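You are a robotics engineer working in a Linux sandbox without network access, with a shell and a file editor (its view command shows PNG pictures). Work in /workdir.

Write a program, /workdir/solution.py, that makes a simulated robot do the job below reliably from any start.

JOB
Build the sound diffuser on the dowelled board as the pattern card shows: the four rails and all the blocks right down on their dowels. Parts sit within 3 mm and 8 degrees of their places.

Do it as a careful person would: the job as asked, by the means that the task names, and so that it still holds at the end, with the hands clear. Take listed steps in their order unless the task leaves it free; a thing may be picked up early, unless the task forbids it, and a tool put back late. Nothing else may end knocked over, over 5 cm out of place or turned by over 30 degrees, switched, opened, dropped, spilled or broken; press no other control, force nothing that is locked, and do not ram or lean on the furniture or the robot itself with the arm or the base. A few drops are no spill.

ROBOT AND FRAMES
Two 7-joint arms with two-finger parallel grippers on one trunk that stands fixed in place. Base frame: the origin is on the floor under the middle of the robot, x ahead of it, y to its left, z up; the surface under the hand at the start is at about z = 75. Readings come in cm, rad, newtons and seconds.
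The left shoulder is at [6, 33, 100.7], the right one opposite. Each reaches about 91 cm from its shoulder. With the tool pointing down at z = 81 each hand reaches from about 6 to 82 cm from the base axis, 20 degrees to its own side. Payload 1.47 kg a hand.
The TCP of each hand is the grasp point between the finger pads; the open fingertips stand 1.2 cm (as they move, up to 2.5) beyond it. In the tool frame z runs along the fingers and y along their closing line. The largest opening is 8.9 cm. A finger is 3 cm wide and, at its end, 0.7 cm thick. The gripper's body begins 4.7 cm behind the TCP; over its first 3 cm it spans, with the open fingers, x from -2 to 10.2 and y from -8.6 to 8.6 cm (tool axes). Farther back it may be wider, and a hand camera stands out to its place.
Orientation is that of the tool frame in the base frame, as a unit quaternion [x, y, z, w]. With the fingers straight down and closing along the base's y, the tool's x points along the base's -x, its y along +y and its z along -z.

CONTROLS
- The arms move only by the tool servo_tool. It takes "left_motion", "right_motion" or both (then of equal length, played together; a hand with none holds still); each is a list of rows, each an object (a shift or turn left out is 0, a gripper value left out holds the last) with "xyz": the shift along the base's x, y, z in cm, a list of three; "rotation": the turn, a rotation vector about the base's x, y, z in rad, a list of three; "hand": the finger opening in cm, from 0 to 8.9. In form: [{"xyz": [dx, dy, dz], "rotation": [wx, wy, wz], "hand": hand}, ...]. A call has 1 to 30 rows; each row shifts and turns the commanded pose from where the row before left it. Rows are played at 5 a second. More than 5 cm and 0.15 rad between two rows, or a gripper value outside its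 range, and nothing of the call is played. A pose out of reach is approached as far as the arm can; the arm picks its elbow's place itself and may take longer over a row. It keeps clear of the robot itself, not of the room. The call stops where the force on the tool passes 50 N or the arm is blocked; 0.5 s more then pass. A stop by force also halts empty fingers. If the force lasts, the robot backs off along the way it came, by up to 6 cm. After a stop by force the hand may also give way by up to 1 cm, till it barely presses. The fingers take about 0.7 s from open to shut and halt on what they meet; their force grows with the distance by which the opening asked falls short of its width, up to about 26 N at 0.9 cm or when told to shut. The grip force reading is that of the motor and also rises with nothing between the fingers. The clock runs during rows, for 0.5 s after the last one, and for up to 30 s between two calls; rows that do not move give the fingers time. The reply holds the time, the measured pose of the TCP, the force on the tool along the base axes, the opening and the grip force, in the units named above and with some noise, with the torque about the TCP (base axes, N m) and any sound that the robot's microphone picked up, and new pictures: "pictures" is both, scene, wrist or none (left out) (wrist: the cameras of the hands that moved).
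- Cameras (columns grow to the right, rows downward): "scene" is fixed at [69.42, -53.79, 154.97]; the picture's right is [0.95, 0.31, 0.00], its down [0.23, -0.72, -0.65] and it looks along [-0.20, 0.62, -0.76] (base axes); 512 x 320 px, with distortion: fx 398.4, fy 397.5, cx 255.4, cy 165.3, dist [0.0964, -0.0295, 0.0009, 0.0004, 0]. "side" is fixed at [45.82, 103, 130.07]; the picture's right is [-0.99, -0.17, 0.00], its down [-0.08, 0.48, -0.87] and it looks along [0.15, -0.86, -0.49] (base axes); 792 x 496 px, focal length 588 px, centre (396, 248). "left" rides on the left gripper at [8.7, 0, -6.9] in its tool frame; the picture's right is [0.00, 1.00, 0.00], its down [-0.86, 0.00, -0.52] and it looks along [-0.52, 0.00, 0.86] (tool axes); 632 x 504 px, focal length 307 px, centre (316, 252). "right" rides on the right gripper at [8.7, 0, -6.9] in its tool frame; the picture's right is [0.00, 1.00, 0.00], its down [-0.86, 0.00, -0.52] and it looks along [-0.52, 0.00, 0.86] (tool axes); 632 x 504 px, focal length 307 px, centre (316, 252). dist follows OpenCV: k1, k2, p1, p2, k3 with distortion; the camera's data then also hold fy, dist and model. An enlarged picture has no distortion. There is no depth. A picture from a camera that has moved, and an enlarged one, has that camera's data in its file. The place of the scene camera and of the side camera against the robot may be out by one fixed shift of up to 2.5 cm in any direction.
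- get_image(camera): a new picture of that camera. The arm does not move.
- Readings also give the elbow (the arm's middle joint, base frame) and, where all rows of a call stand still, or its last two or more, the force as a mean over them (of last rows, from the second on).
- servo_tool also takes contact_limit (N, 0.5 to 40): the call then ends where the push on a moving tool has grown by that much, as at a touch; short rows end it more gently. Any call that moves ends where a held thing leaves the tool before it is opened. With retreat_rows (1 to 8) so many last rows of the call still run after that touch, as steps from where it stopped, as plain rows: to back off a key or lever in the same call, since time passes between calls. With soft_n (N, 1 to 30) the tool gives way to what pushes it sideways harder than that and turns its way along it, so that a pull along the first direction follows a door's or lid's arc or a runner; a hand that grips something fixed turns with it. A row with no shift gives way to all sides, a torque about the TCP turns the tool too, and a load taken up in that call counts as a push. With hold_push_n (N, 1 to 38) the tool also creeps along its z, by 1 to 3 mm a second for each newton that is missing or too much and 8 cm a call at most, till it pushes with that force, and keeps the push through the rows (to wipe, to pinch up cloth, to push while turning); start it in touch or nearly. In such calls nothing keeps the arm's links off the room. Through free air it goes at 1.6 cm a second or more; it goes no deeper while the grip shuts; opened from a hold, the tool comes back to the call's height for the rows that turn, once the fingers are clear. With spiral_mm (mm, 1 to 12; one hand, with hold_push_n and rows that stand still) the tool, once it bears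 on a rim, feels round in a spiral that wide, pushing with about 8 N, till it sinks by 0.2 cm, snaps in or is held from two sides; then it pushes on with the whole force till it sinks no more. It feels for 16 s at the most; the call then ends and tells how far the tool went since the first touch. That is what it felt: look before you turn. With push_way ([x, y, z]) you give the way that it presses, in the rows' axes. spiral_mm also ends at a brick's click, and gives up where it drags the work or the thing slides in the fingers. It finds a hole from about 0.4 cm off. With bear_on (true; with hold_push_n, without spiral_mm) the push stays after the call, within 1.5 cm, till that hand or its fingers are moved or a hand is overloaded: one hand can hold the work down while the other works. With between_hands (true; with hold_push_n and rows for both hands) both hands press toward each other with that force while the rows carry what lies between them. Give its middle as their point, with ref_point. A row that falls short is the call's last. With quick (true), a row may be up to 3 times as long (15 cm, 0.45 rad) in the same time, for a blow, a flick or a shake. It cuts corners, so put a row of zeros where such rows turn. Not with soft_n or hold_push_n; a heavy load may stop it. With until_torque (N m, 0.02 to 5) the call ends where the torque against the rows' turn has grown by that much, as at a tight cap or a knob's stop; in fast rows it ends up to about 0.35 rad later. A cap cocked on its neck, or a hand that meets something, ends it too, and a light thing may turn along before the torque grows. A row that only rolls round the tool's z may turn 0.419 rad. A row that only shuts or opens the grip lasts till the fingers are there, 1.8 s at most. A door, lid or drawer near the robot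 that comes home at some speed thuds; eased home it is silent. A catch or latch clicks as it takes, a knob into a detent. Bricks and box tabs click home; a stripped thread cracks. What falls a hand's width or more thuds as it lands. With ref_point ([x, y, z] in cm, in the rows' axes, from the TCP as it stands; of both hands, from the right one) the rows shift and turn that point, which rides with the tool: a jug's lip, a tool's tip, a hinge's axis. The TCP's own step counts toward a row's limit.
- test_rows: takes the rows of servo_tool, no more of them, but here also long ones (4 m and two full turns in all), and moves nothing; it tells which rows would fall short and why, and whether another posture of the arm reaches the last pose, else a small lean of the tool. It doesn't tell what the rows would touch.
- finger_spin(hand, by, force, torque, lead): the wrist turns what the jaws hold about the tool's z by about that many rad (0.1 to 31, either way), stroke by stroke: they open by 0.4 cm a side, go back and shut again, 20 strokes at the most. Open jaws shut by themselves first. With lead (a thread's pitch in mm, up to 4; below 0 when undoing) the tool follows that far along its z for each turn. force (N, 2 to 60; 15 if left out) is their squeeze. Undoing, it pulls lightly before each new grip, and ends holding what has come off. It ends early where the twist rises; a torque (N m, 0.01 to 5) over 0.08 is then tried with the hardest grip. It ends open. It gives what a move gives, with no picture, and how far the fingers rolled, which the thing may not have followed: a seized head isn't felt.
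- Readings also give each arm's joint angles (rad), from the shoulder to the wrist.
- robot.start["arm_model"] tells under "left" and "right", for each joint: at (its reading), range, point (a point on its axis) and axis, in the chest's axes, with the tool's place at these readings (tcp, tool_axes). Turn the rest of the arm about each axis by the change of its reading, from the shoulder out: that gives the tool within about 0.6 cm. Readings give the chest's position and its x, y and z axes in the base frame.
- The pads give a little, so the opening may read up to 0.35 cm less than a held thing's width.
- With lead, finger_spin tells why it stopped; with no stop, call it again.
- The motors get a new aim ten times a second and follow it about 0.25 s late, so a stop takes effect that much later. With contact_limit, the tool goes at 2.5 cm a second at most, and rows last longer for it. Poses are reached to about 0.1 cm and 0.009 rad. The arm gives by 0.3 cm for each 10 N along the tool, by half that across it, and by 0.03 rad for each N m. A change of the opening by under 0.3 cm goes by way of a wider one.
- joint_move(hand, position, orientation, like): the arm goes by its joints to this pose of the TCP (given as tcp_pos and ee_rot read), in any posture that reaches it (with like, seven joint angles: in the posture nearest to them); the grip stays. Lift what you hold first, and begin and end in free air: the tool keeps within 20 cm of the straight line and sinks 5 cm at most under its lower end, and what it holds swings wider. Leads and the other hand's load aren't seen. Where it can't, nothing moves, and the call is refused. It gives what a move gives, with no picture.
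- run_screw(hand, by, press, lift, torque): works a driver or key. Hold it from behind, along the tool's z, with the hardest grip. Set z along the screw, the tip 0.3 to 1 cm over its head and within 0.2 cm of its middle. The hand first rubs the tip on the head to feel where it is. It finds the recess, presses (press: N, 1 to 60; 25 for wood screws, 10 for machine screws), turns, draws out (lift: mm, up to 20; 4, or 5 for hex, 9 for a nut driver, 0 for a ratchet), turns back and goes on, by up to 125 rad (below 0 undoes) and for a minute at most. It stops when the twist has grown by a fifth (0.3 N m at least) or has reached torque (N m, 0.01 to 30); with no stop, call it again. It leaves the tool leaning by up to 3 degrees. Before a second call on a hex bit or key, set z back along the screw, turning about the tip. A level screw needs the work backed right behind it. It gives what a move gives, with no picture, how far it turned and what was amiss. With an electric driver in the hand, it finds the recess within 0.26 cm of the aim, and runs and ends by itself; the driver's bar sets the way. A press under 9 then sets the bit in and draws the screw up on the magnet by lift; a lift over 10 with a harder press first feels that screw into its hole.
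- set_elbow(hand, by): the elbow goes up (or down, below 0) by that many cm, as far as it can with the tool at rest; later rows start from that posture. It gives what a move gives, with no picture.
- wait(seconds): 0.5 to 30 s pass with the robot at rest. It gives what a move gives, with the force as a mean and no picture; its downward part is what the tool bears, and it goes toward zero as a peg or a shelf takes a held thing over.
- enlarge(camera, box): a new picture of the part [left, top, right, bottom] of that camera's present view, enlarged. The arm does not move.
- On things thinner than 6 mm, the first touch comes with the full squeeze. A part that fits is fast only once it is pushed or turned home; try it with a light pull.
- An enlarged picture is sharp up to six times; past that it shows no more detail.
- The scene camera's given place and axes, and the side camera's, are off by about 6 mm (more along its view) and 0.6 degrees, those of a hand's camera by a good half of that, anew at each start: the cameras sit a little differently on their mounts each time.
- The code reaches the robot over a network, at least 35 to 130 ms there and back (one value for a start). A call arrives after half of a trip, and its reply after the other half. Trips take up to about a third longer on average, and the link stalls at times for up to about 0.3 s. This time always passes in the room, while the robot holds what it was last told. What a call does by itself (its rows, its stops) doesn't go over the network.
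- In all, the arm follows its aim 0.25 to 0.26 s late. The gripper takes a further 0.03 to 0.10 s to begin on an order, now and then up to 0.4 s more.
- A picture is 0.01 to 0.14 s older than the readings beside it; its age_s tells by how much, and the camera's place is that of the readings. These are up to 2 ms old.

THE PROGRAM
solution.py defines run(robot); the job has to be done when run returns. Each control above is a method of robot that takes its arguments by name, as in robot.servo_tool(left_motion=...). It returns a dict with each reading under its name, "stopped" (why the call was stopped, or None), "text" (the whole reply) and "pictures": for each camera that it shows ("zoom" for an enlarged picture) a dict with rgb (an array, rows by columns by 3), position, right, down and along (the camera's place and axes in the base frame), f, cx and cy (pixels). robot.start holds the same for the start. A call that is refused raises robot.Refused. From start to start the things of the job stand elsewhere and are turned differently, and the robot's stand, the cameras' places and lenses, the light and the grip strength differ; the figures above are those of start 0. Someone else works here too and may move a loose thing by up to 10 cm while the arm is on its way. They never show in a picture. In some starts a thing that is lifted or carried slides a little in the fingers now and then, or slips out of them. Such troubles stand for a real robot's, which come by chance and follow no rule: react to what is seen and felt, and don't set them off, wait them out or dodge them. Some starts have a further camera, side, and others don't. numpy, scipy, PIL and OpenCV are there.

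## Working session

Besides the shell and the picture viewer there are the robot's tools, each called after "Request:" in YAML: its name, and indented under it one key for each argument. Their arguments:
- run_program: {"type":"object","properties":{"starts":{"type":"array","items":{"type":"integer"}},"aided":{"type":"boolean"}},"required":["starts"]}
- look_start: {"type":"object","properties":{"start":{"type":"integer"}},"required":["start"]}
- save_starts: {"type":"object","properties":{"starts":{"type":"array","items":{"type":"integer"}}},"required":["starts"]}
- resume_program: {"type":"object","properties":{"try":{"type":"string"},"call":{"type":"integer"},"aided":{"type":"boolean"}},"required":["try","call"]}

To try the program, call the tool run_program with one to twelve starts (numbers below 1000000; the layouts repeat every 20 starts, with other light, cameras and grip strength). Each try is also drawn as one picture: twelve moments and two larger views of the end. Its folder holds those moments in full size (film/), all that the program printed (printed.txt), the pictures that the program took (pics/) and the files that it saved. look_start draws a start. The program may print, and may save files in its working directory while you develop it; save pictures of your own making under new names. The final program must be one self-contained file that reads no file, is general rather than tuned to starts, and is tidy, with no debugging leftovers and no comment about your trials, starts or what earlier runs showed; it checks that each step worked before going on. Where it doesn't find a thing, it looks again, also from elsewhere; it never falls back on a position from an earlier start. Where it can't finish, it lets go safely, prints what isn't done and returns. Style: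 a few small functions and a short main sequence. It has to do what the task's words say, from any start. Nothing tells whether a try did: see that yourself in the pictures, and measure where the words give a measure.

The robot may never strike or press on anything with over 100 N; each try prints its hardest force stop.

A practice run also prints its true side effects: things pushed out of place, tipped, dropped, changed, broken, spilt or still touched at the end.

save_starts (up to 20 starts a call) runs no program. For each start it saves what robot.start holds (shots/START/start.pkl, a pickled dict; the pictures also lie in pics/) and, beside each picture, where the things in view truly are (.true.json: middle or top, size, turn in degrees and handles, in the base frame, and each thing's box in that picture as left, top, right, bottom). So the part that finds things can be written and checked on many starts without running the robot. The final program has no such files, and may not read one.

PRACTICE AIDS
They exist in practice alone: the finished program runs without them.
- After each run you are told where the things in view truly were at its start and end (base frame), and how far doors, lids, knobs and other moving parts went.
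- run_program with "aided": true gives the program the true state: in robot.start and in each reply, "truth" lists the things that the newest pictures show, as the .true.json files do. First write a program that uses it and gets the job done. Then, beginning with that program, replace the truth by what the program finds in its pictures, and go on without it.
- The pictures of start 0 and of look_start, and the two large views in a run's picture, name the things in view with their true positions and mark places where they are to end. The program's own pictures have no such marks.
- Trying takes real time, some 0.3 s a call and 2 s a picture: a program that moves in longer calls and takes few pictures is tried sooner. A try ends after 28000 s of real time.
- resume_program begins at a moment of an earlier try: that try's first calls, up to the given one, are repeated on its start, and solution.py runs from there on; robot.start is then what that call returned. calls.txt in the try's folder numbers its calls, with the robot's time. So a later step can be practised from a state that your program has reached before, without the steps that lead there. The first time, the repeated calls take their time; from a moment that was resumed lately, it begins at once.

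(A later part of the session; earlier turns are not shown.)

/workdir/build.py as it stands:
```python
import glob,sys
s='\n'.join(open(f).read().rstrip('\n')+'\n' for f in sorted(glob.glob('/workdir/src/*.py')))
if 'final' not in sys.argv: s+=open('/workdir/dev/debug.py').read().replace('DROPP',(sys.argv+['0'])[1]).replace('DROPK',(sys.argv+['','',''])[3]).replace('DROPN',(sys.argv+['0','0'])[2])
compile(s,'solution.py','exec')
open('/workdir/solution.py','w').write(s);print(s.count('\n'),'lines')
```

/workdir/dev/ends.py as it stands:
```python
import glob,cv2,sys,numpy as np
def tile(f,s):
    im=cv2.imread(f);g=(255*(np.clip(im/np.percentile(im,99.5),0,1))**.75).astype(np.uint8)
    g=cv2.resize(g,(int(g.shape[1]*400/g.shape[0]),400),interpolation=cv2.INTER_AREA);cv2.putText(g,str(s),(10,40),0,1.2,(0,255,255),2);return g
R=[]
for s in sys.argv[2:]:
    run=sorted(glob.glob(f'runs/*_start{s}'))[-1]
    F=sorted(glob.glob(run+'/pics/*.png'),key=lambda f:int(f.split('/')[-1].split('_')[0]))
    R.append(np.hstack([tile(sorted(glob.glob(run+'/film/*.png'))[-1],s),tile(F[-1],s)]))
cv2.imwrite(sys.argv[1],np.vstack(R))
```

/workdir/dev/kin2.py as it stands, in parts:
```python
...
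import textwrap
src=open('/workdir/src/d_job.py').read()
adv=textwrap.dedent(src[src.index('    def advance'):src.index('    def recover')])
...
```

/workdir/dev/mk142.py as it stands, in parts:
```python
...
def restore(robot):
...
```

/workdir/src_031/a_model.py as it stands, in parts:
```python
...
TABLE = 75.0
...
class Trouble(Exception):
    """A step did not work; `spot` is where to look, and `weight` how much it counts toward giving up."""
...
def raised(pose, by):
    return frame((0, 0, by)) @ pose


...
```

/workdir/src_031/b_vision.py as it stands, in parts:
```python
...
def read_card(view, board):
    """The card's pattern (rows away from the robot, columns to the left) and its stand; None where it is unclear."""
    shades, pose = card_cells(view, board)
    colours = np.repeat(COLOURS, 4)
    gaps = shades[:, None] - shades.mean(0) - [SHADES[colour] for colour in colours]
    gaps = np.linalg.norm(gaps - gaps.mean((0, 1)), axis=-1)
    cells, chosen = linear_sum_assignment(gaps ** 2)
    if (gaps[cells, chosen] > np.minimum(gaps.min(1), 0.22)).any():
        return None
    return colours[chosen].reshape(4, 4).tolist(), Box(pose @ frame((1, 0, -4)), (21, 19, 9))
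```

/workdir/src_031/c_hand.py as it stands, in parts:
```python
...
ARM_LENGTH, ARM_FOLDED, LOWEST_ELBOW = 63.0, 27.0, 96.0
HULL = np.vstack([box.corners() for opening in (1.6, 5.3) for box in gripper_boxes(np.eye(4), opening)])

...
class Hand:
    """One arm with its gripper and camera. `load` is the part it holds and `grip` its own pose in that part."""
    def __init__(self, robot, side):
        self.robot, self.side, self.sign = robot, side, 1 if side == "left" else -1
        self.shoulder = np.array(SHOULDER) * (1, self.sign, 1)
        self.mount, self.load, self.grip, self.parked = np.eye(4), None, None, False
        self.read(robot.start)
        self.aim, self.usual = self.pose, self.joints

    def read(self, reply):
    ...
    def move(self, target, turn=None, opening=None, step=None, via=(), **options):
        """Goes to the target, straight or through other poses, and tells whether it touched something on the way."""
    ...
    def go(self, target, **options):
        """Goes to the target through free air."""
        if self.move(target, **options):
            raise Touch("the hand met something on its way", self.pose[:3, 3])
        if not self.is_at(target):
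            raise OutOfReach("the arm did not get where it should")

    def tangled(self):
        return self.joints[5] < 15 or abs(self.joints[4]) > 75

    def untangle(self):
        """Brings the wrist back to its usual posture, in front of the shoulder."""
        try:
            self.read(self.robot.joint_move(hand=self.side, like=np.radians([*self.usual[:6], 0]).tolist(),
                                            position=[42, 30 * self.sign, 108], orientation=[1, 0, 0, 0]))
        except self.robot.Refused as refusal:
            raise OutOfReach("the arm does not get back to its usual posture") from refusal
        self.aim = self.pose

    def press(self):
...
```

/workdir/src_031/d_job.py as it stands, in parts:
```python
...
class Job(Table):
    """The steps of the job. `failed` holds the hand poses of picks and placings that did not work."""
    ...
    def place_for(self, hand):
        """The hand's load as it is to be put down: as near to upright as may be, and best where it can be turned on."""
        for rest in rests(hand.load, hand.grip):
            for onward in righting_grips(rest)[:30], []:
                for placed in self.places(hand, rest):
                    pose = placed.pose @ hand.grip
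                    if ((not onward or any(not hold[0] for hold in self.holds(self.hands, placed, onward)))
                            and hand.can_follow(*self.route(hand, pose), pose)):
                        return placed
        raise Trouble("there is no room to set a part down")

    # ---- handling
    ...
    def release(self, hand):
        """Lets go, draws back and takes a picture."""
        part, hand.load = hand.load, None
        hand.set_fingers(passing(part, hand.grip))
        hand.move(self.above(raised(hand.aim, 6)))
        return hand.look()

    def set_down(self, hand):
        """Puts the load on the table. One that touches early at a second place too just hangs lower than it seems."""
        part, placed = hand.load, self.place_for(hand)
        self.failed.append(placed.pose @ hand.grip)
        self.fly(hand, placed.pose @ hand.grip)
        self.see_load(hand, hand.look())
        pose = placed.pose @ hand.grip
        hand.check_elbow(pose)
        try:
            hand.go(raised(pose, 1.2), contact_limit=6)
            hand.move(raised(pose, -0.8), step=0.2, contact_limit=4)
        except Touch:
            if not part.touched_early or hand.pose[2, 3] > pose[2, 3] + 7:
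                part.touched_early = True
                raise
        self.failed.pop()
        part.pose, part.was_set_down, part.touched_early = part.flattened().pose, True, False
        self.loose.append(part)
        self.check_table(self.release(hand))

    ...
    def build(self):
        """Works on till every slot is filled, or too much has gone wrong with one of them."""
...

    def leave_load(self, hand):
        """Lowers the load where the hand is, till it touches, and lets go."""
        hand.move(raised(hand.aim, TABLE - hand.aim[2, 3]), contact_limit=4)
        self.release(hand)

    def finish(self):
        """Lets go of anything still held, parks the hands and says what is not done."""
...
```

Request:
resume_program:
  try: "034_start142"
  call: 619

```text
start 142: the program ran to its end; ended at 1291 s after 21 calls; force stops 0; side effects: none; picture: runs/036_start142/film.png
truly, at the start (base frame, cm): dowelled board middle [53.6, 8.5, 76.7], turned -86.0 degrees; edge rail middle [56.1, 27.7, 76.3], turned 1.0 degrees; edge rail middle [54.8, 23.5, 76.3], turned -2.0 degrees; edge rail middle [58.9, -6.9, 76.3], turned 0.0 degrees; edge rail middle [61.6, -11.0, 76.3], turned -1.0 degrees; short diffuser block middle [40.0, 43.3, 77.5], turned -109.0 degrees; short diffuser block middle [41.4, 31.9, 77.5], turned -67.0 degrees; short diffuser block middle [45.7, -17.2, 77.5], turned -110.0 degrees; short diffuser block middle [56.9, -36.3, 77.5], turned 134.0 degrees; middle diffuser block middle [50.5, 41.2, 78.8], turned -77.0 degrees; middle diffuser block middle [49.6, 33.1, 78.8], turned -92.0 degrees; middle diffuser block middle [40.9, -9.6, 78.8], turned -93.0 degrees; middle diffuser block middle [53.2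, -24.3, 78.8], turned -50.0 degrees; long diffuser block middle [58.0, 46.0, 80.0], turned -103.0 degrees; long diffuser block middle [58.0, 33.7, 80.0], turned -93.0 degrees; long diffuser block middle [58.3, -17.0, 80.0], turned -104.0 degrees
truly, at the end (base frame, cm): dowelled board middle [53.6, 8.5, 76.7], turned -86.0 degrees; edge rail middle [44.1, 7.0, 78.1], turned 93.0 degrees; edge rail middle [52.2, 17.9, 78.1], turned 4.0 degrees; edge rail middle [54.9, -1.0, 78.1], turned -177.0 degrees; edge rail middle [63.0, 9.8, 78.1], turned 94.0 degrees; short diffuser block middle [55.9, 6.4, 79.3], turned -176.0 degrees; short diffuser block middle [47.0, 10.2, 79.3], turned -87.0 degrees; short diffuser block middle [51.1, 14.8, 79.3], turned 4.0 degrees; short diffuser block middle [47.6, 1.6, 79.3], turned 93.0 degrees; middle diffuser block middle [51.6, 6.2, 80.5], turned 3.0 degrees; middle diffuser block middle [55.6, 10.7, 80.5], turned -86.0 degrees; middle diffuser block middle [60.4, 2.4, 80.5], turned -87.0 degrees; middle diffuser block middle [46.7, 14.5, 80.5], turned 4.0 degrees; long diffuser block middle [51.8, 1.9, 81.8], turned -176.0 degrees; long diffuser block middle [47.3, 5.9, 81.8], turned -86.0 degrees; long diffuser block middle [55.3, 15.0, 81.8], turned 93.0 degrees
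left parked left [ 27.9  50.1 108. ] joints [   8.1  -47.5  -28.6  131.   -20.5   92.5 -103.6] elbow [-12.04, 38.21, 123.66]
released right [79.7 -7.1 94.3] joints [ 175.4  -78.   -91.2   61.1 -123.5   88.5   81.9] elbow [35.0, -30.19, 106.84]
neutral right [ 42. -30. 108.] joints [  6.  -22.7  -0.9 120.7  -0.6  82.    5.2] elbow [-0.29, -33.85, 129.88]
parked right [ 28.  -49.9 107.9] joints [ 16.2 -50.6 -32.1 130.6 -24.4  95.  -97.4] elbow [-12.51, -41.2, 122.69]
over right [ 63.  -28.9  95.1] joints [ 21.8  21.5 -21.4  93.2   8.7  67.1 -11.5] elbow [20.5, -29.18, 126.35]
over right [53.  -8.  94.9] joints [ 38.9  12.9 -12.1 104.2   3.3  63.2  15.7] elbow [15.42, -26.55, 128.23]
over right [ 45. -20.  95.] joints [ 39.3 -10.9 -19.9 131.   -4.3  59.1 112.1] elbow [6.77, -34.65, 130.49]
parked right [ 28.  -49.9 108.1] joints [ 54.8 -75.3 -38.8 126.4 -42.9 117.2 -69.7] elbow [-6.96, -57.15, 112.06]
over right [ 63.  -28.9  95.1] joints [ 133.3  -38.8 -111.6   91.4  -36.7   75.6   16.9] elbow [23.18, -44.23, 122.17]
over right [52.9 -8.  95. ] joints [ 147.3  -32.1 -106.2  102.6  -32.5   70.7   40.3] elbow [22.9, -37.78, 124.75]
over right [ 45. -20.  95.] joints [ 81.2 -20.4 -58.1 130.4 -19.5  61.8 124. ] elbow [9.37, -41.25, 129.36]
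parked right [ 27.9 -49.9 108. ] joints [ 78.6 -91.6 -31.6 123.1 -49.9 136.9 -51.5] elbow [3.02, -62.4, 104.05]
whole 10 rows: every row is in reach
lookout right [76.7 -5.5 94.3] joints [ 174.6  -68.6 -102.9   67.8 -110.3   84.6   88.9] elbow [34.42, -30.39, 110.43]
lift 2 rows: right hand would fall short: row 2 (row 2: joint 1 at its end (1 is at the shoulder); short by 9.4 cm and 0.0 rad; another posture of the arm reaches the last pose)
parked right [ 28.  -49.9 108. ] joints [ 16.5 -51.  -32.4 130.5 -24.4  95.1 -97.7] elbow [-12.4, -41.61, 122.76]
```

```bash
cd /workdir && python3 - <<'E'
def sub(f,a,b):
    s=open(f).read();assert s.count(a)==1,(f,a,s.count(a));open(f,'w').write(s.replace(a,b))
H,J='src/c_hand.py','src/d_job.py'
sub(H,'''HULL = np''','''USUAL_POSTURE = (0, -23, 0, 121, 0, 82, 0)
HULL = np''')
sub(H,'''        self.aim, self.usual = self.pose, self.joints
''','''        self.aim = self.pose
''')
sub(H,'''        return self.joints[5] < 15 or abs(self.joints[4]) > 75
''','''        """Whether the shoulder or the wrist has wound far from its usual posture."""
        return self.joints[1] < -65 or abs(self.joints[2]) > 90 or abs(self.joints[4]) > 75 or self.joints[5] < 15
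''')
sub(H,'''        """Brings the wrist back to its usual posture, in front of the shoulder."""''','''        """Brings the arm back to its usual posture, with the hand in front of the shoulder."""''')
sub(H,'''np.radians([*self.usual[:6], 0])''','''np.radians(USUAL_POSTURE)''')
sub(H,''' from refusal
        self.aim = self.pose
''',''' from refusal
        self.aim, self.parked = self.pose, False
''')
sub(J,'''        raise Trouble("there is no room to set a part down")
''','''        return None
''')
sub(J,'''        part, placed = hand.load, self.place_for(hand)
''','''        part, placed = hand.load, self.place_for(hand)
        if not placed:
            self.leave_load(hand)
            raise Trouble(f"the arm finds no way to a free place for the {part.kind} part", part.centre)
''')
old='''    def leave_load(self, hand):
        """Lowers the load where the hand is, till it touches, and lets go."""
        hand.move(raised(hand.aim, TABLE - hand.aim[2, 3]), contact_limit=4)
        self.release(hand)

'''
sub(J,old,'')
sub(J,'''    def set_down(self, hand):''',old.replace("        self.release","        self.failed.append(hand.pose)\n        self.release")+'''    def set_down(self, hand):''')
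E
cat > dev/probe142c.py <<'E'
_p,_u=Job.pick,Hand.untangle
def pick(s,part,hand,grip):
    r=_p(s,part,hand,grip);print('pick',hand.side,part.centre,round(np.degrees(np.arccos(min(grip[2,2],1)))),r,hand.joints);return r
def unt(h): a=h.joints;_u(h);print('untangle',h.side,a,h.joints)
Job.pick,Hand.untangle=pick,unt
def run(robot):
    j=restore(robot);j.build();j.finish()
E
python3 dev/mk142.py dev/probe142c.py
```

```text
(no output)
```

Request:
resume_program:
  try: "034_start142"
  call: 619

```text
start 142: the program ran to its end; ended at 1514 s after 455 calls; force stops 0; side effects: none; picture: runs/037_start142/film.png
truly, at the start (base frame, cm): dowelled board middle [53.6, 8.5, 76.7], turned -86.0 degrees; edge rail middle [56.1, 27.7, 76.3], turned 1.0 degrees; edge rail middle [54.8, 23.5, 76.3], turned -2.0 degrees; edge rail middle [58.9, -6.9, 76.3], turned 0.0 degrees; edge rail middle [61.6, -11.0, 76.3], turned -1.0 degrees; short diffuser block middle [40.0, 43.3, 77.5], turned -109.0 degrees; short diffuser block middle [41.4, 31.9, 77.5], turned -67.0 degrees; short diffuser block middle [45.7, -17.2, 77.5], turned -110.0 degrees; short diffuser block middle [56.9, -36.3, 77.5], turned 134.0 degrees; middle diffuser block middle [50.5, 41.2, 78.8], turned -77.0 degrees; middle diffuser block middle [49.6, 33.1, 78.8], turned -92.0 degrees; middle diffuser block middle [40.9, -9.6, 78.8], turned -93.0 degrees; middle diffuser block middle [53.2, -24.3, 78.8], turned -50.0 degrees; long diffuser block middle [58.0, 46.0, 80.0], turned -103.0 degrees; long diffuser block middle [58.0, 33.7, 80.0], turned -93.0 degrees; long diffuser block middle [58.3, -17.0, 80.0], turned -104.0 degrees
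truly, at the end (base frame, cm): dowelled board middle [53.6, 8.5, 76.7], turned -86.0 degrees; edge rail middle [44.1, 7.0, 78.1], turned 93.0 degrees; edge rail middle [52.2, 17.9, 78.1], turned 4.0 degrees; edge rail middle [54.9, -1.0, 78.1], turned -177.0 degrees; edge rail middle [63.0, 9.8, 78.1], turned 94.0 degrees; short diffuser block middle [55.9, 6.4, 79.3], turned -176.0 degrees; short diffuser block middle [47.0, 10.2, 79.3], turned -87.0 degrees; short diffuser block middle [51.1, 14.8, 79.3], turned 4.0 degrees; short diffuser block middle [47.6, 1.6, 79.3], turned 93.0 degrees; middle diffuser block middle [51.6, 6.2, 80.5], turned 3.0 degrees; middle diffuser block middle [55.6, 10.7, 80.5], turned -86.0 degrees; middle diffuser block middle [60.4, 2.4, 80.5], turned -87.0 degrees; middle diffuser block middle [46.7, 14.5, 80.5], turned 4.0 degrees; long diffuser block middle [51.8, 1.9, 81.8], turned -176.0 degrees; long diffuser block middle [47.3, 5.9, 81.8], turned -86.0 degrees; long diffuser block middle [55.3, 15.0, 81.8], turned 93.0 degrees
the arm finds no way to a free place for the brown part
untangle right [ 175.8  -77.4  -91.1   60.5 -123.    88.8   81.5] [  1.5 -22.6   2.5 120.6   1.1  82.2   3.5]
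pick right [80.2 -7.1 81.2] 45 True [-13.1  62.1  43.1  68.8   2.9  32.  -63.8]
untangle right [-104.3   30.5  125.8  145.5   26.1   19.   -68.6] [  1.4 -22.7   2.6 120.6   1.2  82.1   3.7]
pick left [ 49.8 -10.6  81.2] 0 True [ 38.   34.4   8.9  86.6  -6.   59.5 -67.4]
pick left [75.9 32.3 81.2] 30 True [ 26.3  39.9 -26.4  91.2 -10.5  31.7  55.5]
pick left [61.2 27.7 81.2] 0 True [  18.    22.9  -14.2  105.2    7.6   52.8 -139.5]
pick right [ 72.5 -20.9  81.2] 15 True [ 23.7  35.9 -15.8  89.8   9.5  40.6   5.2]
pick left [ 49.3 -11.3  81.2] 0 True [  52.8   33.7   -9.    85.5    5.2   61.  -137. ]
The diffuser is built.
```

```bash
cd /workdir && python3 build.py final && awk 'length>120' solution.py | wc -l && grep -n "usual\b" solution.py | cut -c1-140; (python3 -m pyflakes solution.py 2>&1 | head -5); cp solution.py final_038.py && cp -r src src_038 && diff final_031.py solution.py
```

```text
1553 lines
0
864:        """Whether the shoulder or the wrist has wound far from its usual posture."""
868:        """Brings the arm back to its usual posture, with the hand in front of the shoulder."""
873:            raise OutOfReach("the arm does not get back to its usual posture") from refusal
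1072:        """Gets the other hand out of the way, and this one into its usual posture."""
python3.13: No module named pyflakes
744a745
> USUAL_POSTURE = (0, -23, 0, 121, 0, 82, 0)
774c775
<         self.aim, self.usual = self.pose, self.joints
---
>         self.aim = self.pose
863c864,865
<         return self.joints[5] < 15 or abs(self.joints[4]) > 75
---
>         """Whether the shoulder or the wrist has wound far from its usual posture."""
>         return self.joints[1] < -65 or abs(self.joints[2]) > 90 or abs(self.joints[4]) > 75 or self.joints[5] < 15
866c868
<         """Brings the wrist back to its usual posture, in front of the shoulder."""
---
>         """Brings the arm back to its usual posture, with the hand in front of the shoulder."""
868c870
<             self.read(self.robot.joint_move(hand=self.side, like=np.radians([*self.usual[:6], 0]).tolist(),
---
>             self.read(self.robot.joint_move(hand=self.side, like=np.radians(USUAL_POSTURE).tolist(),
872c874
<         self.aim = self.pose
---
>         self.aim, self.parked = self.pose, False
1310c1312
<         raise Trouble("there is no room to set a part down")
---
>         return None
1360a1363,1368
>     def leave_load(self, hand):
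>         """Lowers the load where the hand is, till it touches, and lets go."""
>         hand.move(raised(hand.aim, TABLE - hand.aim[2, 3]), contact_limit=4)
>         self.failed.append(hand.pose)
>         self.release(hand)
> 
1363a1372,1374
>         if not placed:
>             self.leave_load(hand)
>             raise Trouble(f"the arm finds no way to a free place for the {part.kind} part", part.centre)
1523,1527d1533
< 
<     def leave_load(self, hand):
<         """Lowers the load where the hand is, till it touches, and lets go."""
<         hand.move(raised(hand.aim, TABLE - hand.aim[2, 3]), contact_limit=4)
<         self.release(hand)
```

Request:
run_program:
  starts: [147,148,149,150,151,152,153,154,155,162]

```text
start 147: the program ran to its end; ended at 1493 s after 778 calls; force stops 0; side effects: none; picture: runs/038_start147/film.png
truly, at the start (base frame, cm): dowelled board middle [45.1, 11.4, 76.7], turned -91.0 degrees; edge rail middle [50.6, 34.4, 76.3], turned 2.0 degrees; edge rail middle [43.4, 28.1, 76.3], turned 5.0 degrees; edge rail middle [46.0, -1.8, 76.3], turned 1.0 degrees; edge rail middle [43.1, -5.4, 76.3], turned -2.0 degrees; short diffuser block middle [44.1, 51.5, 77.5], turned -174.0 degrees; short diffuser block middle [30.2, 37.2, 77.5], turned -65.0 degrees; short diffuser block middle [29.5, -1.0, 77.5], turned -82.0 degrees; short diffuser block middle [36.8, -12.2, 77.5], turned -66.0 degrees; middle diffuser block middle [36.6, 46.5, 78.8], turned -77.0 degrees; middle diffuser block middle [41.8, 40.2, 78.8], turned -81.0 degrees; middle diffuser block middle [43.5, -10.9, 78.8], turned -85.0 degrees; middle diffuser block middle [40.3, -23.3, 78.8], turned -99.0 degrees; long diffuser block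 middle [51.0, 49.9, 80.0], turned 166.0 degrees; long diffuser block middle [49.2, 40.4, 80.0], turned -117.0 degrees; long diffuser block middle [52.1, -10.9, 80.0], turned -85.0 degrees
truly, at the end (base frame, cm): dowelled board middle [45.1, 11.4, 76.7], turned -91.0 degrees; edge rail middle [45.7, 1.9, 78.1], turned 179.0 degrees; edge rail middle [54.6, 12.1, 78.1], turned -91.0 degrees; edge rail middle [35.6, 10.8, 78.1], turned -91.0 degrees; edge rail middle [44.4, 20.9, 78.1], turned 179.0 degrees; short diffuser block middle [38.5, 5.1, 79.3], turned -2.0 degrees; short diffuser block middle [47.2, 9.2, 79.3], turned 179.0 degrees; short diffuser block middle [43.0, 17.9, 79.3], turned 180.0 degrees; short diffuser block middle [38.7, 13.7, 79.3], turned 89.0 degrees; middle diffuser block middle [38.7, 18.0, 80.5], turned -90.0 degrees; middle diffuser block middle [47.3, 13.5, 80.5], turned -91.0 degrees; middle diffuser block middle [51.4, 4.9, 80.5], turned 179.0 degrees; middle diffuser block middle [42.9, 9.3, 80.5], turned 88.0 degrees; long diffuser block middle [38.6, 9.4, 81.8], turned -1.0 degrees; long diffuser block middle [42.8, 5.0, 81.8], turned 89.0 degrees; long diffuser block middle [47.3, 17.9, 81.8], turned -1.0 degrees
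the rail part slipped out of the fingers
the cream part slipped out of the fingers
the cream part slipped out of the fingers
the teal part slipped out of the fingers
the teal part slipped out of the fingers
the cream part slipped out of the fingers
the brown part slipped out of the fingers
The diffuser is built.

start 148: the program ran to its end; ended at 1031 s after 547 calls; force stops 0; side effects: none; picture: runs/038_start148/film.png
truly, at the start (base frame, cm): dowelled board middle [49.4, 19.4, 76.7], turned -90.0 degrees; edge rail middle [53.0, 36.7, 76.3], turned -1.0 degrees; edge rail middle [51.4, 32.9, 76.3], turned -3.0 degrees; edge rail middle [44.3, 5.0, 76.3], turned -11.0 degrees; edge rail middle [52.7, -0.9, 76.3], turned 4.0 degrees; short diffuser block middle [53.2, 58.3, 77.5], turned -10.0 degrees; short diffuser block middle [34.9, 34.1, 77.5], turned -107.0 degrees; short diffuser block middle [36.0, -5.3, 77.5], turned -78.0 degrees; short diffuser block middle [38.9, -15.7, 77.5], turned -108.0 degrees; middle diffuser block middle [36.4, 52.3, 78.8], turned -104.0 degrees; middle diffuser block middle [46.6, 42.7, 78.8], turned -70.0 degrees; middle diffuser block middle [46.3, -11.6, 78.8], turned -108.0 degrees; middle diffuser block middle [45.6, -21.8, 78.8], turned -14.0 degrees; long diffuser block middle [53.2, 50.3, 80.0], turned -103.0 degrees; long diffuser block middle [55.4, 42.6, 80.0], turned -108.0 degrees; long diffuser block middle [55.0, -7.1, 80.0], turned -109.0 degrees
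truly, at the end (base frame, cm): dowelled board middle [49.4, 19.4, 76.7], turned -90.0 degrees; edge rail middle [50.3, 9.9, 78.1], turned 0.0 degrees; edge rail middle [39.9, 18.6, 78.1], turned 90.0 degrees; edge rail middle [58.9, 20.3, 78.1], turned -90.0 degrees; edge rail middle [48.6, 28.9, 78.1], turned -180.0 degrees; short diffuser block middle [43.0, 13.0, 79.3], turned -89.0 degrees; short diffuser block middle [47.3, 25.9, 79.3], turned -90.0 degrees; short diffuser block middle [43.0, 21.6, 79.3], turned 90.0 degrees; short diffuser block middle [51.6, 17.3, 79.3], turned -180.0 degrees; middle diffuser block middle [47.3, 17.3, 80.5], turned 90.0 degrees; middle diffuser block middle [55.9, 13.0, 80.5], turned 91.0 degrees; middle diffuser block middle [51.6, 21.6, 80.5], turned -1.0 degrees; middle diffuser block middle [43.0, 25.9, 80.5], turned 91.0 degrees; long diffuser block middle [51.6, 25.9, 81.8], turned 0.0 degrees; long diffuser block middle [43.0, 17.3, 81.8], turned 0.0 degrees; long diffuser block middle [47.3, 13.0, 81.8], turned 0.0 degrees
the cream part slipped out of the fingers
the brown part slipped out of the fingers
The diffuser is built.

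start 149: the program ran to its end; ended at 1035 s after 542 calls; force stops 0; side effects: none; picture: runs/038_start149/film.png
truly, at the start (base frame, cm): dowelled board middle [47.7, 18.9, 76.7], turned -94.0 degrees; edge rail middle [51.9, 37.7, 76.3], turned 8.0 degrees; edge rail middle [51.8, 32.8, 76.3], turned 0.0 degrees; edge rail middle [54.1, 4.0, 76.3], turned 172.0 degrees; edge rail middle [53.3, -1.4, 76.3], turned -4.0 degrees; short diffuser block middle [35.4, 55.2, 77.5], turned -80.0 degrees; short diffuser block middle [37.7, 48.3, 77.5], turned -90.0 degrees; short diffuser block middle [42.0, -7.3, 77.5], turned -93.0 degrees; short diffuser block middle [50.9, -25.3, 77.5], turned -135.0 degrees; middle diffuser block middle [45.5, 51.8, 78.8], turned 18.0 degrees; middle diffuser block middle [46.4, 43.9, 78.8], turned -109.0 degrees; middle diffuser block middle [49.8, -7.1, 78.8], turned -86.0 degrees; middle diffuser block middle [39.1, -14.0, 78.8], turned -84.0 degrees; long diffuser block middle [53.7, 55.2, 80.0], turned -89.0 degrees; long diffuser block middle [55.8, 47.5, 80.0], turned -121.0 degrees; long diffuser block middle [57.8, -8.6, 80.0], turned -102.0 degrees
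truly, at the end (base frame, cm): dowelled board middle [47.7, 18.9, 76.7], turned -94.0 degrees; edge rail middle [57.3, 19.0, 78.1], turned -94.0 degrees; edge rail middle [47.5, 28.4, 78.1], turned -4.0 degrees; edge rail middle [38.2, 18.7, 78.1], turned -94.0 degrees; edge rail middle [47.9, 9.3, 78.1], turned 176.0 degrees; short diffuser block middle [49.7, 16.6, 79.3], turned 86.0 degrees; short diffuser block middle [41.4, 21.5, 79.3], turned -94.0 degrees; short diffuser block middle [46.0, 25.4, 79.3], turned -94.0 degrees; short diffuser block middle [40.9, 12.9, 79.3], turned 176.0 degrees; middle diffuser block middle [50.0, 20.9, 80.5], turned -94.0 degrees; middle diffuser block middle [45.5, 16.9, 80.5], turned 86.0 degrees; middle diffuser block middle [53.7, 12.0, 80.5], turned 87.0 degrees; middle diffuser block middle [41.7, 25.7, 80.5], turned 86.0 degrees; long diffuser block middle [50.3, 25.1, 81.8], turned -94.0 degrees; long diffuser block middle [41.1, 17.2, 81.8], turned 86.0 degrees; long diffuser block middle [45.1, 12.6, 81.8], turned 87.0 degrees
The diffuser is built.

start 150: the program ran to its end; ended at 1094 s after 589 calls; force stops 0; side effects: none; picture: runs/038_start150/film.png
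truly, at the start (base frame, cm): dowelled board middle [48.7, 29.4, 76.7], turned -1.0 degrees; edge rail middle [49.1, 47.4, 76.3], turned 0.0 degrees; edge rail middle [52.0, 42.6, 76.3], turned 2.0 degrees; edge rail middle [55.6, 13.1, 76.3], turned 1.0 degrees; edge rail middle [53.9, 8.4, 76.3], turned -4.0 degrees; short diffuser block middle [35.8, 63.0, 77.5], turned -110.0 degrees; short diffuser block middle [35.1, 50.2, 77.5], turned 62.0 degrees; short diffuser block middle [42.3, -1.0, 77.5], turned -83.0 degrees; short diffuser block middle [51.6, 0.3, 77.5], turned -37.0 degrees; middle diffuser block middle [46.7, 62.8, 78.8], turned -90.0 degrees; middle diffuser block middle [49.0, 53.3, 78.8], turned -78.0 degrees; middle diffuser block middle [34.4, 8.6, 78.8], turned -85.0 degrees; middle diffuser block middle [34.8, -5.0, 78.8], turned -71.0 degrees; long diffuser block middle [59.8, 63.5, 80.0], turned -73.0 degrees; long diffuser block middle [58.9, 55.9, 80.0], turned -112.0 degrees; long diffuser block middle [59.8, 3.1, 80.0], turned -88.0 degrees
truly, at the end (base frame, cm): dowelled board middle [48.6, 29.4, 76.7], turned -1.0 degrees; edge rail middle [49.2, 19.9, 78.1], turned -1.0 degrees; edge rail middle [39.1, 28.8, 78.1], turned 89.0 degrees; edge rail middle [58.1, 30.1, 78.1], turned -91.0 degrees; edge rail middle [48.0, 38.9, 78.1], turned -1.0 degrees; short diffuser block middle [42.0, 23.1, 79.3], turned 89.0 degrees; short diffuser block middle [42.2, 31.7, 79.3], turned -91.0 degrees; short diffuser block middle [50.7, 27.2, 79.3], turned 179.0 degrees; short diffuser block middle [46.6, 35.9, 79.3], turned -1.0 degrees; middle diffuser block middle [46.4, 27.3, 80.5], turned 89.0 degrees; middle diffuser block middle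 [54.9, 22.9, 80.5], turned 179.0 degrees; middle diffuser block middle [50.8, 31.5, 80.5], turned -1.0 degrees; middle diffuser block middle [42.3, 36.0, 80.5], turned 89.0 degrees; long diffuser block middle [50.9, 35.9, 81.8], turned -91.0 degrees; long diffuser block middle [46.4, 23.0, 81.8], turned 179.0 degrees; long diffuser block middle [42.1, 27.4, 81.8], turned -91.0 degrees
the teal part slipped out of the fingers
the brown part slipped out of the fingers
the brown part slipped out of the fingers
The diffuser is built.

start 151: the program ran to its end; ended at 1116 s after 595 calls; force stops 0; side effects: none; picture: runs/038_start151/film.png
truly, at the start (base frame, cm): dowelled board middle [51.5, 13.0, 76.7], turned -90.0 degrees; edge rail middle [58.0, 33.0, 76.3], turned 0.0 degrees; edge rail middle [52.6, 27.8, 76.3], turned 7.0 degrees; edge rail middle [52.0, -0.1, 76.3], turned 2.0 degrees; edge rail middle [52.1, -6.3, 76.3], turned -7.0 degrees; short diffuser block middle [38.5, 49.5, 77.5], turned -88.0 degrees; short diffuser block middle [39.7, 38.6, 77.5], turned -65.0 degrees; short diffuser block middle [41.9, -18.0, 77.5], turned -85.0 degrees; short diffuser block middle [37.8, -24.5, 77.5], turned -94.0 degrees; middle diffuser block middle [48.2, 50.6, 78.8], turned -95.0 degrees; middle diffuser block middle [49.2, 38.9, 78.8], turned -137.0 degrees; middle diffuser block middle [49.0, -12.2, 78.8], turned -98.0 degrees; middle diffuser block middle [49.0, -18.5, 78.8], turned -93.0 degrees; long diffuser block middle [58.9, 55.5, 80.0], turned 164.0 degrees; long diffuser block middle [60.0, 38.3, 80.0], turned -108.0 degrees; long diffuser block middle [55.4, -14.0, 80.0], turned -88.0 degrees
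truly, at the end (base frame, cm): dowelled board middle [51.5, 13.0, 76.7], turned -90.0 degrees; edge rail middle [50.7, 22.5, 78.1], turned 0.0 degrees; edge rail middle [61.0, 13.8, 78.1], turned -90.0 degrees; edge rail middle [42.0, 12.3, 78.1], turned -90.0 degrees; edge rail middle [52.2, 3.6, 78.1], turned 0.0 degrees; short diffuser block middle [53.6, 10.9, 79.3], turned 90.0 degrees; short diffuser block middle [45.0, 15.2, 79.3], turned 0.0 degrees; short diffuser block middle [49.3, 19.5, 79.3], turned 0.0 degrees; short diffuser block middle [45.0, 6.6, 79.3], turned 90.0 degrees; middle diffuser block middle [49.3, 10.9, 80.5], turned 0.0 degrees; middle diffuser block middle [53.6, 15.2, 80.5], turned -90.0 degrees; middle diffuser block middle [57.9, 6.5, 80.5], turned 90.0 degrees; middle diffuser block middle [45.0, 19.5, 80.5], turned 0.0 degrees; long diffuser block middle [45.0, 10.9, 81.8], turned 0.0 degrees; long diffuser block middle [53.6, 19.5, 81.8], turned 0.0 degrees; long diffuser block middle [49.3, 6.6, 81.8], turned 180.0 degrees
the teal part slipped out of the fingers
The diffuser is built.

start 152: the program ran to its end; ended at 839 s after 447 calls; force stops 0; side effects: none; picture: runs/038_start152/film.png
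truly, at the start (base frame, cm): dowelled board middle [45.5, 28.9, 76.7], turned -91.0 degrees; edge rail middle [47.9, 47.3, 76.3], turned -3.0 degrees; edge rail middle [46.8, 42.8, 76.3], turned 0.0 degrees; edge rail middle [50.2, 13.2, 76.3], turned 0.0 degrees; edge rail middle [45.7, 9.0, 76.3], turned -1.0 degrees; short diffuser block middle [32.6, 61.5, 77.5], turned -71.0 degrees; short diffuser block middle [39.4, 53.9, 77.5], turned -69.0 degrees; short diffuser block middle [33.2, 2.8, 77.5], turned -93.0 degrees; short diffuser block middle [33.0, -4.3, 77.5], turned -104.0 degrees; middle diffuser block middle [41.6, 60.8, 78.8], turned -71.0 degrees; middle diffuser block middle [30.9, 46.0, 78.8], turned -118.0 degrees; middle diffuser block middle [32.1, 10.4, 78.8], turned -103.0 degrees; middle diffuser block middle [40.7, -6.9, 78.8], turned -117.0 degrees; long diffuser block middle [48.6, 65.1, 80.0], turned -68.0 degrees; long diffuser block middle [49.0, 57.5, 80.0], turned -103.0 degrees; long diffuser block middle [53.9, 1.5, 80.0], turned -102.0 degrees
truly, at the end (base frame, cm): dowelled board middle [45.5, 28.9, 76.7], turned -91.0 degrees; edge rail middle [55.0, 29.6, 78.1], turned -91.0 degrees; edge rail middle [44.8, 38.4, 78.1], turned -1.0 degrees; edge rail middle [36.0, 28.2, 78.1], turned 89.0 degrees; edge rail middle [46.2, 19.4, 78.1], turned 179.0 degrees; short diffuser block middle [47.6, 26.7, 79.3], turned -1.0 degrees; short diffuser block middle [39.1, 31.2, 79.3], turned -90.0 degrees; short diffuser block middle [43.4, 35.4, 79.3], turned -91.0 degrees; short diffuser block middle [38.9, 22.6, 79.3], turned 180.0 degrees; middle diffuser block middle [47.7, 31.0, 80.5], turned 180.0 degrees; middle diffuser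 block middle [51.8, 22.4, 80.5], turned 179.0 degrees; middle diffuser block middle [43.3, 26.8, 80.5], turned -1.0 degrees; middle diffuser block middle [39.1, 35.5, 80.5], turned 179.0 degrees; long diffuser block middle [52.0, 31.0, 81.8], turned 0.0 degrees; long diffuser block middle [43.2, 22.5, 81.8], turned 179.0 degrees; long diffuser block middle [39.0, 26.9, 81.8], turned -1.0 degrees
The diffuser is built.

start 153: the program ran to its end; ended at 1366 s after 719 calls; force stops 0; side effects: none; picture: runs/038_start153/film.png
truly, at the start (base frame, cm): dowelled board middle [52.1, 9.3, 76.7], turned -89.0 degrees; edge rail middle [51.9, 26.7, 76.3], turned 0.0 degrees; edge rail middle [51.6, 23.2, 76.3], turned 1.0 degrees; edge rail middle [45.4, -6.2, 76.3], turned 9.0 degrees; edge rail middle [51.8, -11.5, 76.3], turned 2.0 degrees; short diffuser block middle [39.7, 45.3, 77.5], turned -84.0 degrees; short diffuser block middle [37.4, 26.3, 77.5], turned -71.0 degrees; short diffuser block middle [35.0, -18.5, 77.5], turned -123.0 degrees; short diffuser block middle [36.5, -28.0, 77.5], turned -109.0 degrees; middle diffuser block middle [50.7, 41.1, 78.8], turned -89.0 degrees; middle diffuser block middle [46.3, 34.5, 78.8], turned -90.0 degrees; middle diffuser block middle [45.4, -17.4, 78.8], turned -88.0 degrees; middle diffuser block middle [45.6, -29.2, 78.8], turned -52.0 degrees; long diffuser block middle [57.2, 40.4, 80.0], turned -71.0 degrees; long diffuser block middle [54.4, 32.7, 80.0], turned -99.0 degrees; long diffuser block middle [54.6, -18.0, 80.0], turned 70.0 degrees
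truly, at the end (base frame, cm): dowelled board middle [52.1, 9.3, 76.7], turned -89.0 degrees; edge rail middle [53.1, -0.2, 78.1], turned -179.0 degrees; edge rail middle [51.2, 18.7, 78.1], turned -179.0 degrees; edge rail middle [42.6, 8.3, 78.1], turned -89.0 degrees; edge rail middle [61.6, 10.2, 78.1], turned 91.0 degrees; short diffuser block middle [54.3, 7.1, 79.3], turned -180.0 degrees; short diffuser block middle [45.6, 11.3, 79.3], turned 1.0 degrees; short diffuser block middle [49.8, 15.7, 79.3], turned 1.0 degrees; short diffuser block middle [45.8, 2.7, 79.3], turned -179.0 degrees; middle diffuser block middle [50.0, 7.1, 80.5], turned -89.0 degrees; middle diffuser block middle [58.7, 2.9, 80.5], turned -180.0 degrees; middle diffuser block middle [54.2, 11.4, 80.5], turned 1.0 degrees; middle diffuser block middle [45.5, 15.6, 80.5], turned 1.0 degrees; long diffuser block middle [50.1, 2.8, 81.8], turned 91.0 degrees; long diffuser block middle [45.7, 7.0, 81.8], turned 91.0 degrees; long diffuser block middle [54.1, 15.7, 81.8], turned -179.0 degrees
the rail part slipped out of the fingers
the cream part slipped out of the fingers
the brown part slipped out of the fingers
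The diffuser is built.

start 154: the program ran to its end; ended at 886 s after 470 calls; force stops 0; side effects: none; picture: runs/038_start154/film.png
truly, at the start (base frame, cm): dowelled board middle [44.6, 18.8, 76.7], turned -84.0 degrees; edge rail middle [44.8, 37.9, 76.3], turned 6.0 degrees; edge rail middle [46.8, 32.8, 76.3], turned 0.0 degrees; edge rail middle [44.6, 5.0, 76.3], turned 1.0 degrees; edge rail middle [48.2, -0.4, 76.3], turned 2.0 degrees; short diffuser block middle [32.9, 53.7, 77.5], turned 18.0 degrees; short diffuser block middle [31.1, 39.7, 77.5], turned -114.0 degrees; short diffuser block middle [31.9, -3.4, 77.5], turned -68.0 degrees; short diffuser block middle [30.7, -14.2, 77.5], turned -60.0 degrees; middle diffuser block middle [41.7, 55.2, 78.8], turned -91.0 degrees; middle diffuser block middle [41.7, 43.9, 78.8], turned -80.0 degrees; middle diffuser block middle [40.5, -7.7, 78.8], turned -80.0 degrees; middle diffuser block middle [41.3, -19.8, 78.8], turned -85.0 degrees; long diffuser block middle [47.8, 54.3, 80.0], turned -96.0 degrees; long diffuser block middle [48.7, 47.5, 80.0], turned -93.0 degrees; long diffuser block middle [49.3, -6.5, 80.0], turned -97.0 degrees
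truly, at the end (base frame, cm): dowelled board middle [44.6, 18.8, 76.7], turned -84.0 degrees; edge rail middle [54.0, 20.7, 78.1], turned -84.0 degrees; edge rail middle [35.2, 17.0, 78.1], turned 96.0 degrees; edge rail middle [42.7, 28.2, 78.1], turned -174.0 degrees; edge rail middle [46.5, 9.5, 78.1], turned 6.0 degrees; short diffuser block middle [38.9, 11.7, 79.3], turned -174.0 degrees; short diffuser block middle [37.9, 20.2, 79.3], turned 97.0 degrees; short diffuser block middle [41.8, 25.0, 79.3], turned 7.0 degrees; short diffuser block middle [47.0, 16.9, 79.3], turned -174.0 degrees; middle diffuser block middle [46.5, 21.2, 80.5], turned 7.0 degrees; middle diffuser block middle [51.7, 13.2, 80.5], turned 7.0 degrees; middle diffuser block middle [42.7, 16.5, 80.5], turned 97.0 degrees; middle diffuser block middle [37.5, 24.5, 80.5], turned 7.0 degrees; long diffuser block middle [50.8, 21.7, 81.8], turned 96.0 degrees; long diffuser block middle [43.2, 12.2, 81.8], turned 7.0 degrees; long diffuser block middle [38.4, 16.0, 81.8], turned 7.0 degrees
The diffuser is built.

start 155: the program ran to its end; ended at 1088 s after 590 calls; force stops 0; side effects: none; picture: runs/038_start155/film.png
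truly, at the start (base frame, cm): dowelled board middle [53.6, 22.3, 76.7], turned -7.0 degrees; edge rail middle [58.0, 40.8, 76.3], turned 2.0 degrees; edge rail middle [53.3, 36.5, 76.3], turned -178.0 degrees; edge rail middle [56.0, 8.2, 76.3], turned 1.0 degrees; edge rail middle [56.3, 3.3, 76.3], turned -2.0 degrees; short diffuser block middle [46.6, 55.2, 77.5], turned -97.0 degrees; short diffuser block middle [39.7, 40.1, 77.5], turned -88.0 degrees; short diffuser block middle [48.1, -2.9, 77.5], turned -75.0 degrees; short diffuser block middle [43.0, -17.2, 77.5], turned 85.0 degrees; middle diffuser block middle [56.3, 57.8, 78.8], turned -100.0 degrees; middle diffuser block middle [54.0, 48.4, 78.8], turned -65.0 degrees; middle diffuser block middle [40.4, 6.8, 78.8], turned -93.0 degrees; middle diffuser block middle [52.8, -15.5, 78.8], turned -99.0 degrees; long diffuser block middle [64.4, 56.2, 80.0], turned -115.0 degrees; long diffuser block middle [60.6, 47.6, 80.0], turned -83.0 degrees; long diffuser block middle [64.6, -3.4, 80.0], turned -109.0 degrees
truly, at the end (base frame, cm): dowelled board middle [53.6, 22.3, 76.7], turned -7.0 degrees; edge rail middle [53.2, 12.8, 78.1], turned -7.0 degrees; edge rail middle [53.9, 31.8, 78.1], turned 173.0 degrees; edge rail middle [44.1, 22.6, 78.1], turned 83.0 degrees; edge rail middle [63.1, 21.9, 78.1], turned 83.0 degrees; short diffuser block middle [55.5, 19.9, 79.3], turned 172.0 degrees; short diffuser block middle [47.4, 25.2, 79.3], turned -7.0 degrees; short diffuser block middle [52.3, 28.9, 79.3], turned -97.0 degrees; short diffuser block middle [46.4, 16.7, 79.3], turned -8.0 degrees; middle diffuser block middle [51.2, 20.4, 80.5], turned 83.0 degrees; middle diffuser block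 middle [56.0, 24.1, 80.5], turned -98.0 degrees; middle diffuser block middle [59.2, 15.1, 80.5], turned 174.0 degrees; middle diffuser block middle [48.0, 29.5, 80.5], turned 84.0 degrees; long diffuser block middle [56.5, 28.4, 81.8], turned -7.0 degrees; long diffuser block middle [50.6, 16.2, 81.8], turned 172.0 degrees; long diffuser block middle [46.9, 20.9, 81.8], turned 83.0 degrees
The diffuser is built.

start 162: the program ran to its end; ended at 1312 s after 665 calls; force stops 0; side effects: none; picture: runs/038_start162/film.png
truly, at the start (base frame, cm): dowelled board middle [53.6, 8.5, 76.7], turned -86.0 degrees; edge rail middle [56.1, 27.7, 76.3], turned 1.0 degrees; edge rail middle [54.8, 23.5, 76.3], turned -2.0 degrees; edge rail middle [58.9, -6.9, 76.3], turned 0.0 degrees; edge rail middle [61.6, -11.0, 76.3], turned -1.0 degrees; short diffuser block middle [40.0, 43.3, 77.5], turned -109.0 degrees; short diffuser block middle [41.4, 31.9, 77.5], turned -67.0 degrees; short diffuser block middle [45.7, -17.2, 77.5], turned -110.0 degrees; short diffuser block middle [56.9, -36.3, 77.5], turned 134.0 degrees; middle diffuser block middle [50.5, 41.2, 78.8], turned -77.0 degrees; middle diffuser block middle [49.6, 33.1, 78.8], turned -92.0 degrees; middle diffuser block middle [40.9, -9.6, 78.8], turned -93.0 degrees; middle diffuser block middle [53.2, -24.3, 78.8], turned -50.0 degrees; long diffuser block middle [58.0, 46.0, 80.0], turned -103.0 degrees; long diffuser block middle [58.0, 33.7, 80.0], turned -93.0 degrees; long diffuser block middle [58.3, -17.0, 80.0], turned -104.0 degrees
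truly, at the end (base frame, cm): dowelled board middle [53.5, 8.5, 76.7], turned -86.0 degrees; edge rail middle [55.0, -0.9, 78.1], turned -176.0 degrees; edge rail middle [44.1, 7.1, 78.1], turned 94.0 degrees; edge rail middle [52.1, 17.9, 78.1], turned -176.0 degrees; edge rail middle [63.0, 9.9, 78.1], turned 94.0 degrees; short diffuser block middle [55.8, 6.5, 79.3], turned -87.0 degrees; short diffuser block middle [47.0, 10.2, 79.3], turned -86.0 degrees; short diffuser block middle [51.0, 14.8, 79.3], turned 4.0 degrees; short diffuser block middle [47.5, 1.6, 79.3], turned 4.0 degrees; middle diffuser block middle [55.6, 10.7, 80.5], turned -176.0 degrees; middle diffuser block middle [51.5, 6.2, 80.5], turned 4.0 degrees; middle diffuser block middle [60.4, 2.4, 80.5], turned -177.0 degrees; middle diffuser block middle [46.7, 14.5, 80.5], turned -176.0 degrees; long diffuser block middle [51.8, 1.9, 81.8], turned -86.0 degrees; long diffuser block middle [47.2, 5.9, 81.8], turned -86.0 degrees; long diffuser block middle [55.3, 15.1, 81.8], turned 3.0 degrees
the orange part slipped out of the fingers
the teal part slipped out of the fingers
The diffuser is built.
```

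```bash
cd /workdir; python3 dev/ends.py pics/ends_038a.png 147 148 149 150 && python3 dev/ends.py pics/ends_038b.png 151 152 153 && python3 dev/ends.py pics/ends_038c.png 154 155 162 && python3 dev/measure5.py 147 148 149 150 151 152 153 154 155 162; cat runs/038*/printed.txt | sort | uniq -c; grep -c slipped runs/038*/printed.txt; grep -c joint_move runs/038*/calls.txt; cmp solution.py runs/038_start147/solution.py && echo same
```

```text
147 cal 0.95 end 0.70 board moved 0.2 mm
     | b0: dz -1.5mm +1d q0.57 | b1: dz -1.6mm +0d q0.54 | b2: dz -1.7mm +2d q0.46 | b3: dz -1.9mm -1d q0.49
    last picture brown [-0.6  0.4 -2. ] [-0.5  0.5 -2.2] [-0.1 -0.4 -1.3]
    last picture teal [-0.6 -0.  -2.4] [ 0.4  0.4 -1.3] [-0.5  0.8 -2.1] [-0.3  0.6 -2.7]
148 cal 0.94 end 0.66 board moved 0.7 mm
     | b0: dz -2.3mm -0d q0.35 | b1: dz +3.3mm -3d q0.24 | b2: dz -1.0mm +2d q0.39 | b3: dz -1.4mm -1d q0.47
    last picture brown [-1.   0.7 -2.9] [-0.4  0.6 -3.5] [-0.4  0.5 -2.1]
    last picture teal [-0.9  0.5 -2.9] [-0.4  0.4 -2.5] [-0.6  0.8 -3.1]
149 cal 0.96 end 0.67 board moved 0.7 mm
     | b0: dz +0.6mm +3d q0.39 | b1: dz -1.2mm +5d q0.43 | b2: dz -2.1mm +5d q0.39 | b3: dz -1.6mm -0d q0.50
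    last picture brown [-0.7  0.2 -2.3] [-0.   0.4 -1.2] [-0.3  0.1 -1.8]
    last picture teal [-0.9  0.3 -2.5] [0.9 0.3 0. ] [-0.2  0.5 -1.9] [-0.5  0.7 -2.3]
150 cal 0.95 end 0.68 board moved 0.6 mm
     | b0: dz -1.7mm +1d q0.52 | b1: dz -2.1mm +5d q0.45 | b2: dz +0.2mm +4d q0.31 | b3: dz -1.6mm +0d q0.35
    last picture brown [-1.1  0.5 -3.2] [-0.  -0.2  2. ] [-0.7  0.8 -2.7]
    last picture teal [-1.4  0.1 -3.2] [-0.3  0.1 -1.6] [-0.3  0.4 -2. ]
151 cal 0.98 end 0.82 board moved 0.3 mm
     | b0: dz -0.8mm +1d q0.58 | b1: dz -1.6mm -1d q0.49 | b2: dz -1.5mm +1d q0.43 | b3: dz -1.1mm -0d q0.48
    last picture brown [-0.3  0.  -1.1] [-0.2  0.4 -0.5] [-0.2 -0.  -1.1]
    last picture teal [-0.4  0.2 -1.5] [-0.3  0.7 -1.6] [-0.3 -0.1 -1.6]
152 cal 0.97 end 0.77 board moved 0.5 mm
     | b0: dz -1.6mm +0d q0.57 | b1: dz -2.0mm +3d q0.54 | b2: dz -2.3mm +2d q0.47 | b3: dz -1.5mm -0d q0.51
    last picture brown [-0.7  0.2 -2. ] [-0.1  0.5 -1.1] [-0.2  0.1 -1.5]
    last picture teal [-0.7  0.4 -2.2] [-0.3  0.6 -1.7] [-0.3  0.3 -1.8]
153 cal 0.97 end 0.87 board moved 0.3 mm
     | b0: dz -0.9mm -1d q0.61 | b1: dz -1.2mm +1d q0.47 | b2: dz -0.6mm +3d q0.39 | b3: dz -0.7mm +0d q0.44
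    last picture brown [-0.7  0.4 -1.6] [-0.   0.2  0.3] [-0.2 -0.6  0.1]
    last picture teal [-0.5 -0.1 -1. ] [-0.2  0.2 -0.3] [-0.2  0.1 -0.7] [-0.4  0.2 -0.8]
154 cal 0.97 end 0.68 board moved 1.0 mm
     | b0: dz -1.9mm +0d q0.52 | b1: dz -3.3mm -3d q0.35 | b2: dz +0.2mm +4d q0.27 | b3: dz -1.6mm -1d q0.47
    last picture brown [-1.1  0.3 -2.2] [ 0.2 -0.3  1.7] [-0.4  0.3 -2.1]
    last picture teal [-1.1  0.4 -2.6] [-0.   0.3 -3.1] [-0.2  0.2 -1.7] [-0.6  0.3 -2.5]
155 cal 0.95 end 0.67 board moved 0.4 mm
     | b0: dz -1.6mm -0d q0.52 | b1: dz -2.1mm +0d q0.62 | b2: dz -2.1mm -1d q0.49 | b3: dz -1.3mm -0d q0.47
    last picture brown [-0.7  0.6 -2.3] [-0.2  0.5 -1.1] [-0.3  0.5 -1.9]
    last picture teal [-0.6  0.2 -2.7] [ 0.1 -0.1 -1.4] [-0.2  0.2 -1.3]
162 cal 0.93 end 0.67 board moved 0.4 mm
     | b0: dz -2.8mm +1d q0.49 | b1: dz -3.5mm -2d q0.44 | b2: dz -0.3mm +1d q0.34 | b3: dz -1.6mm +1d q0.29
    last picture brown [-1.6  0.4 -3.3] [ 0.6  0.1 -1.5] [-1.1  0.7 -2.8]
    last picture teal [-1.8  0.2 -3.6] [ 1.   0.1 -1.9] [-0.6 -0.5 -1.2] [-1.   0.3 -2.3]
     10 The diffuser is built.
      5 the brown part slipped out of the fingers
      5 the cream part slipped out of the fingers
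      1 the orange part slipped out of the fingers
      2 the rail part slipped out of the fingers
      5 the teal part slipped out of the fingers
runs/038_start147/printed.txt:7
runs/038_start148/printed.txt:2
runs/038_start149/printed.txt:0
runs/038_start150/printed.txt:3
runs/038_start151/printed.txt:1
runs/038_start152/printed.txt:0
runs/038_start153/printed.txt:3
runs/038_start154/printed.txt:0
runs/038_start155/printed.txt:0
runs/038_start162/printed.txt:2
runs/038_start147/calls.txt:3
runs/038_start148/calls.txt:1
runs/038_start149/calls.txt:3
runs/038_start150/calls.txt:1
runs/038_start151/calls.txt:3
runs/038_start152/calls.txt:1
runs/038_start153/calls.txt:4
runs/038_start154/calls.txt:2
runs/038_start155/calls.txt:1
runs/038_start162/calls.txt:5
same
```

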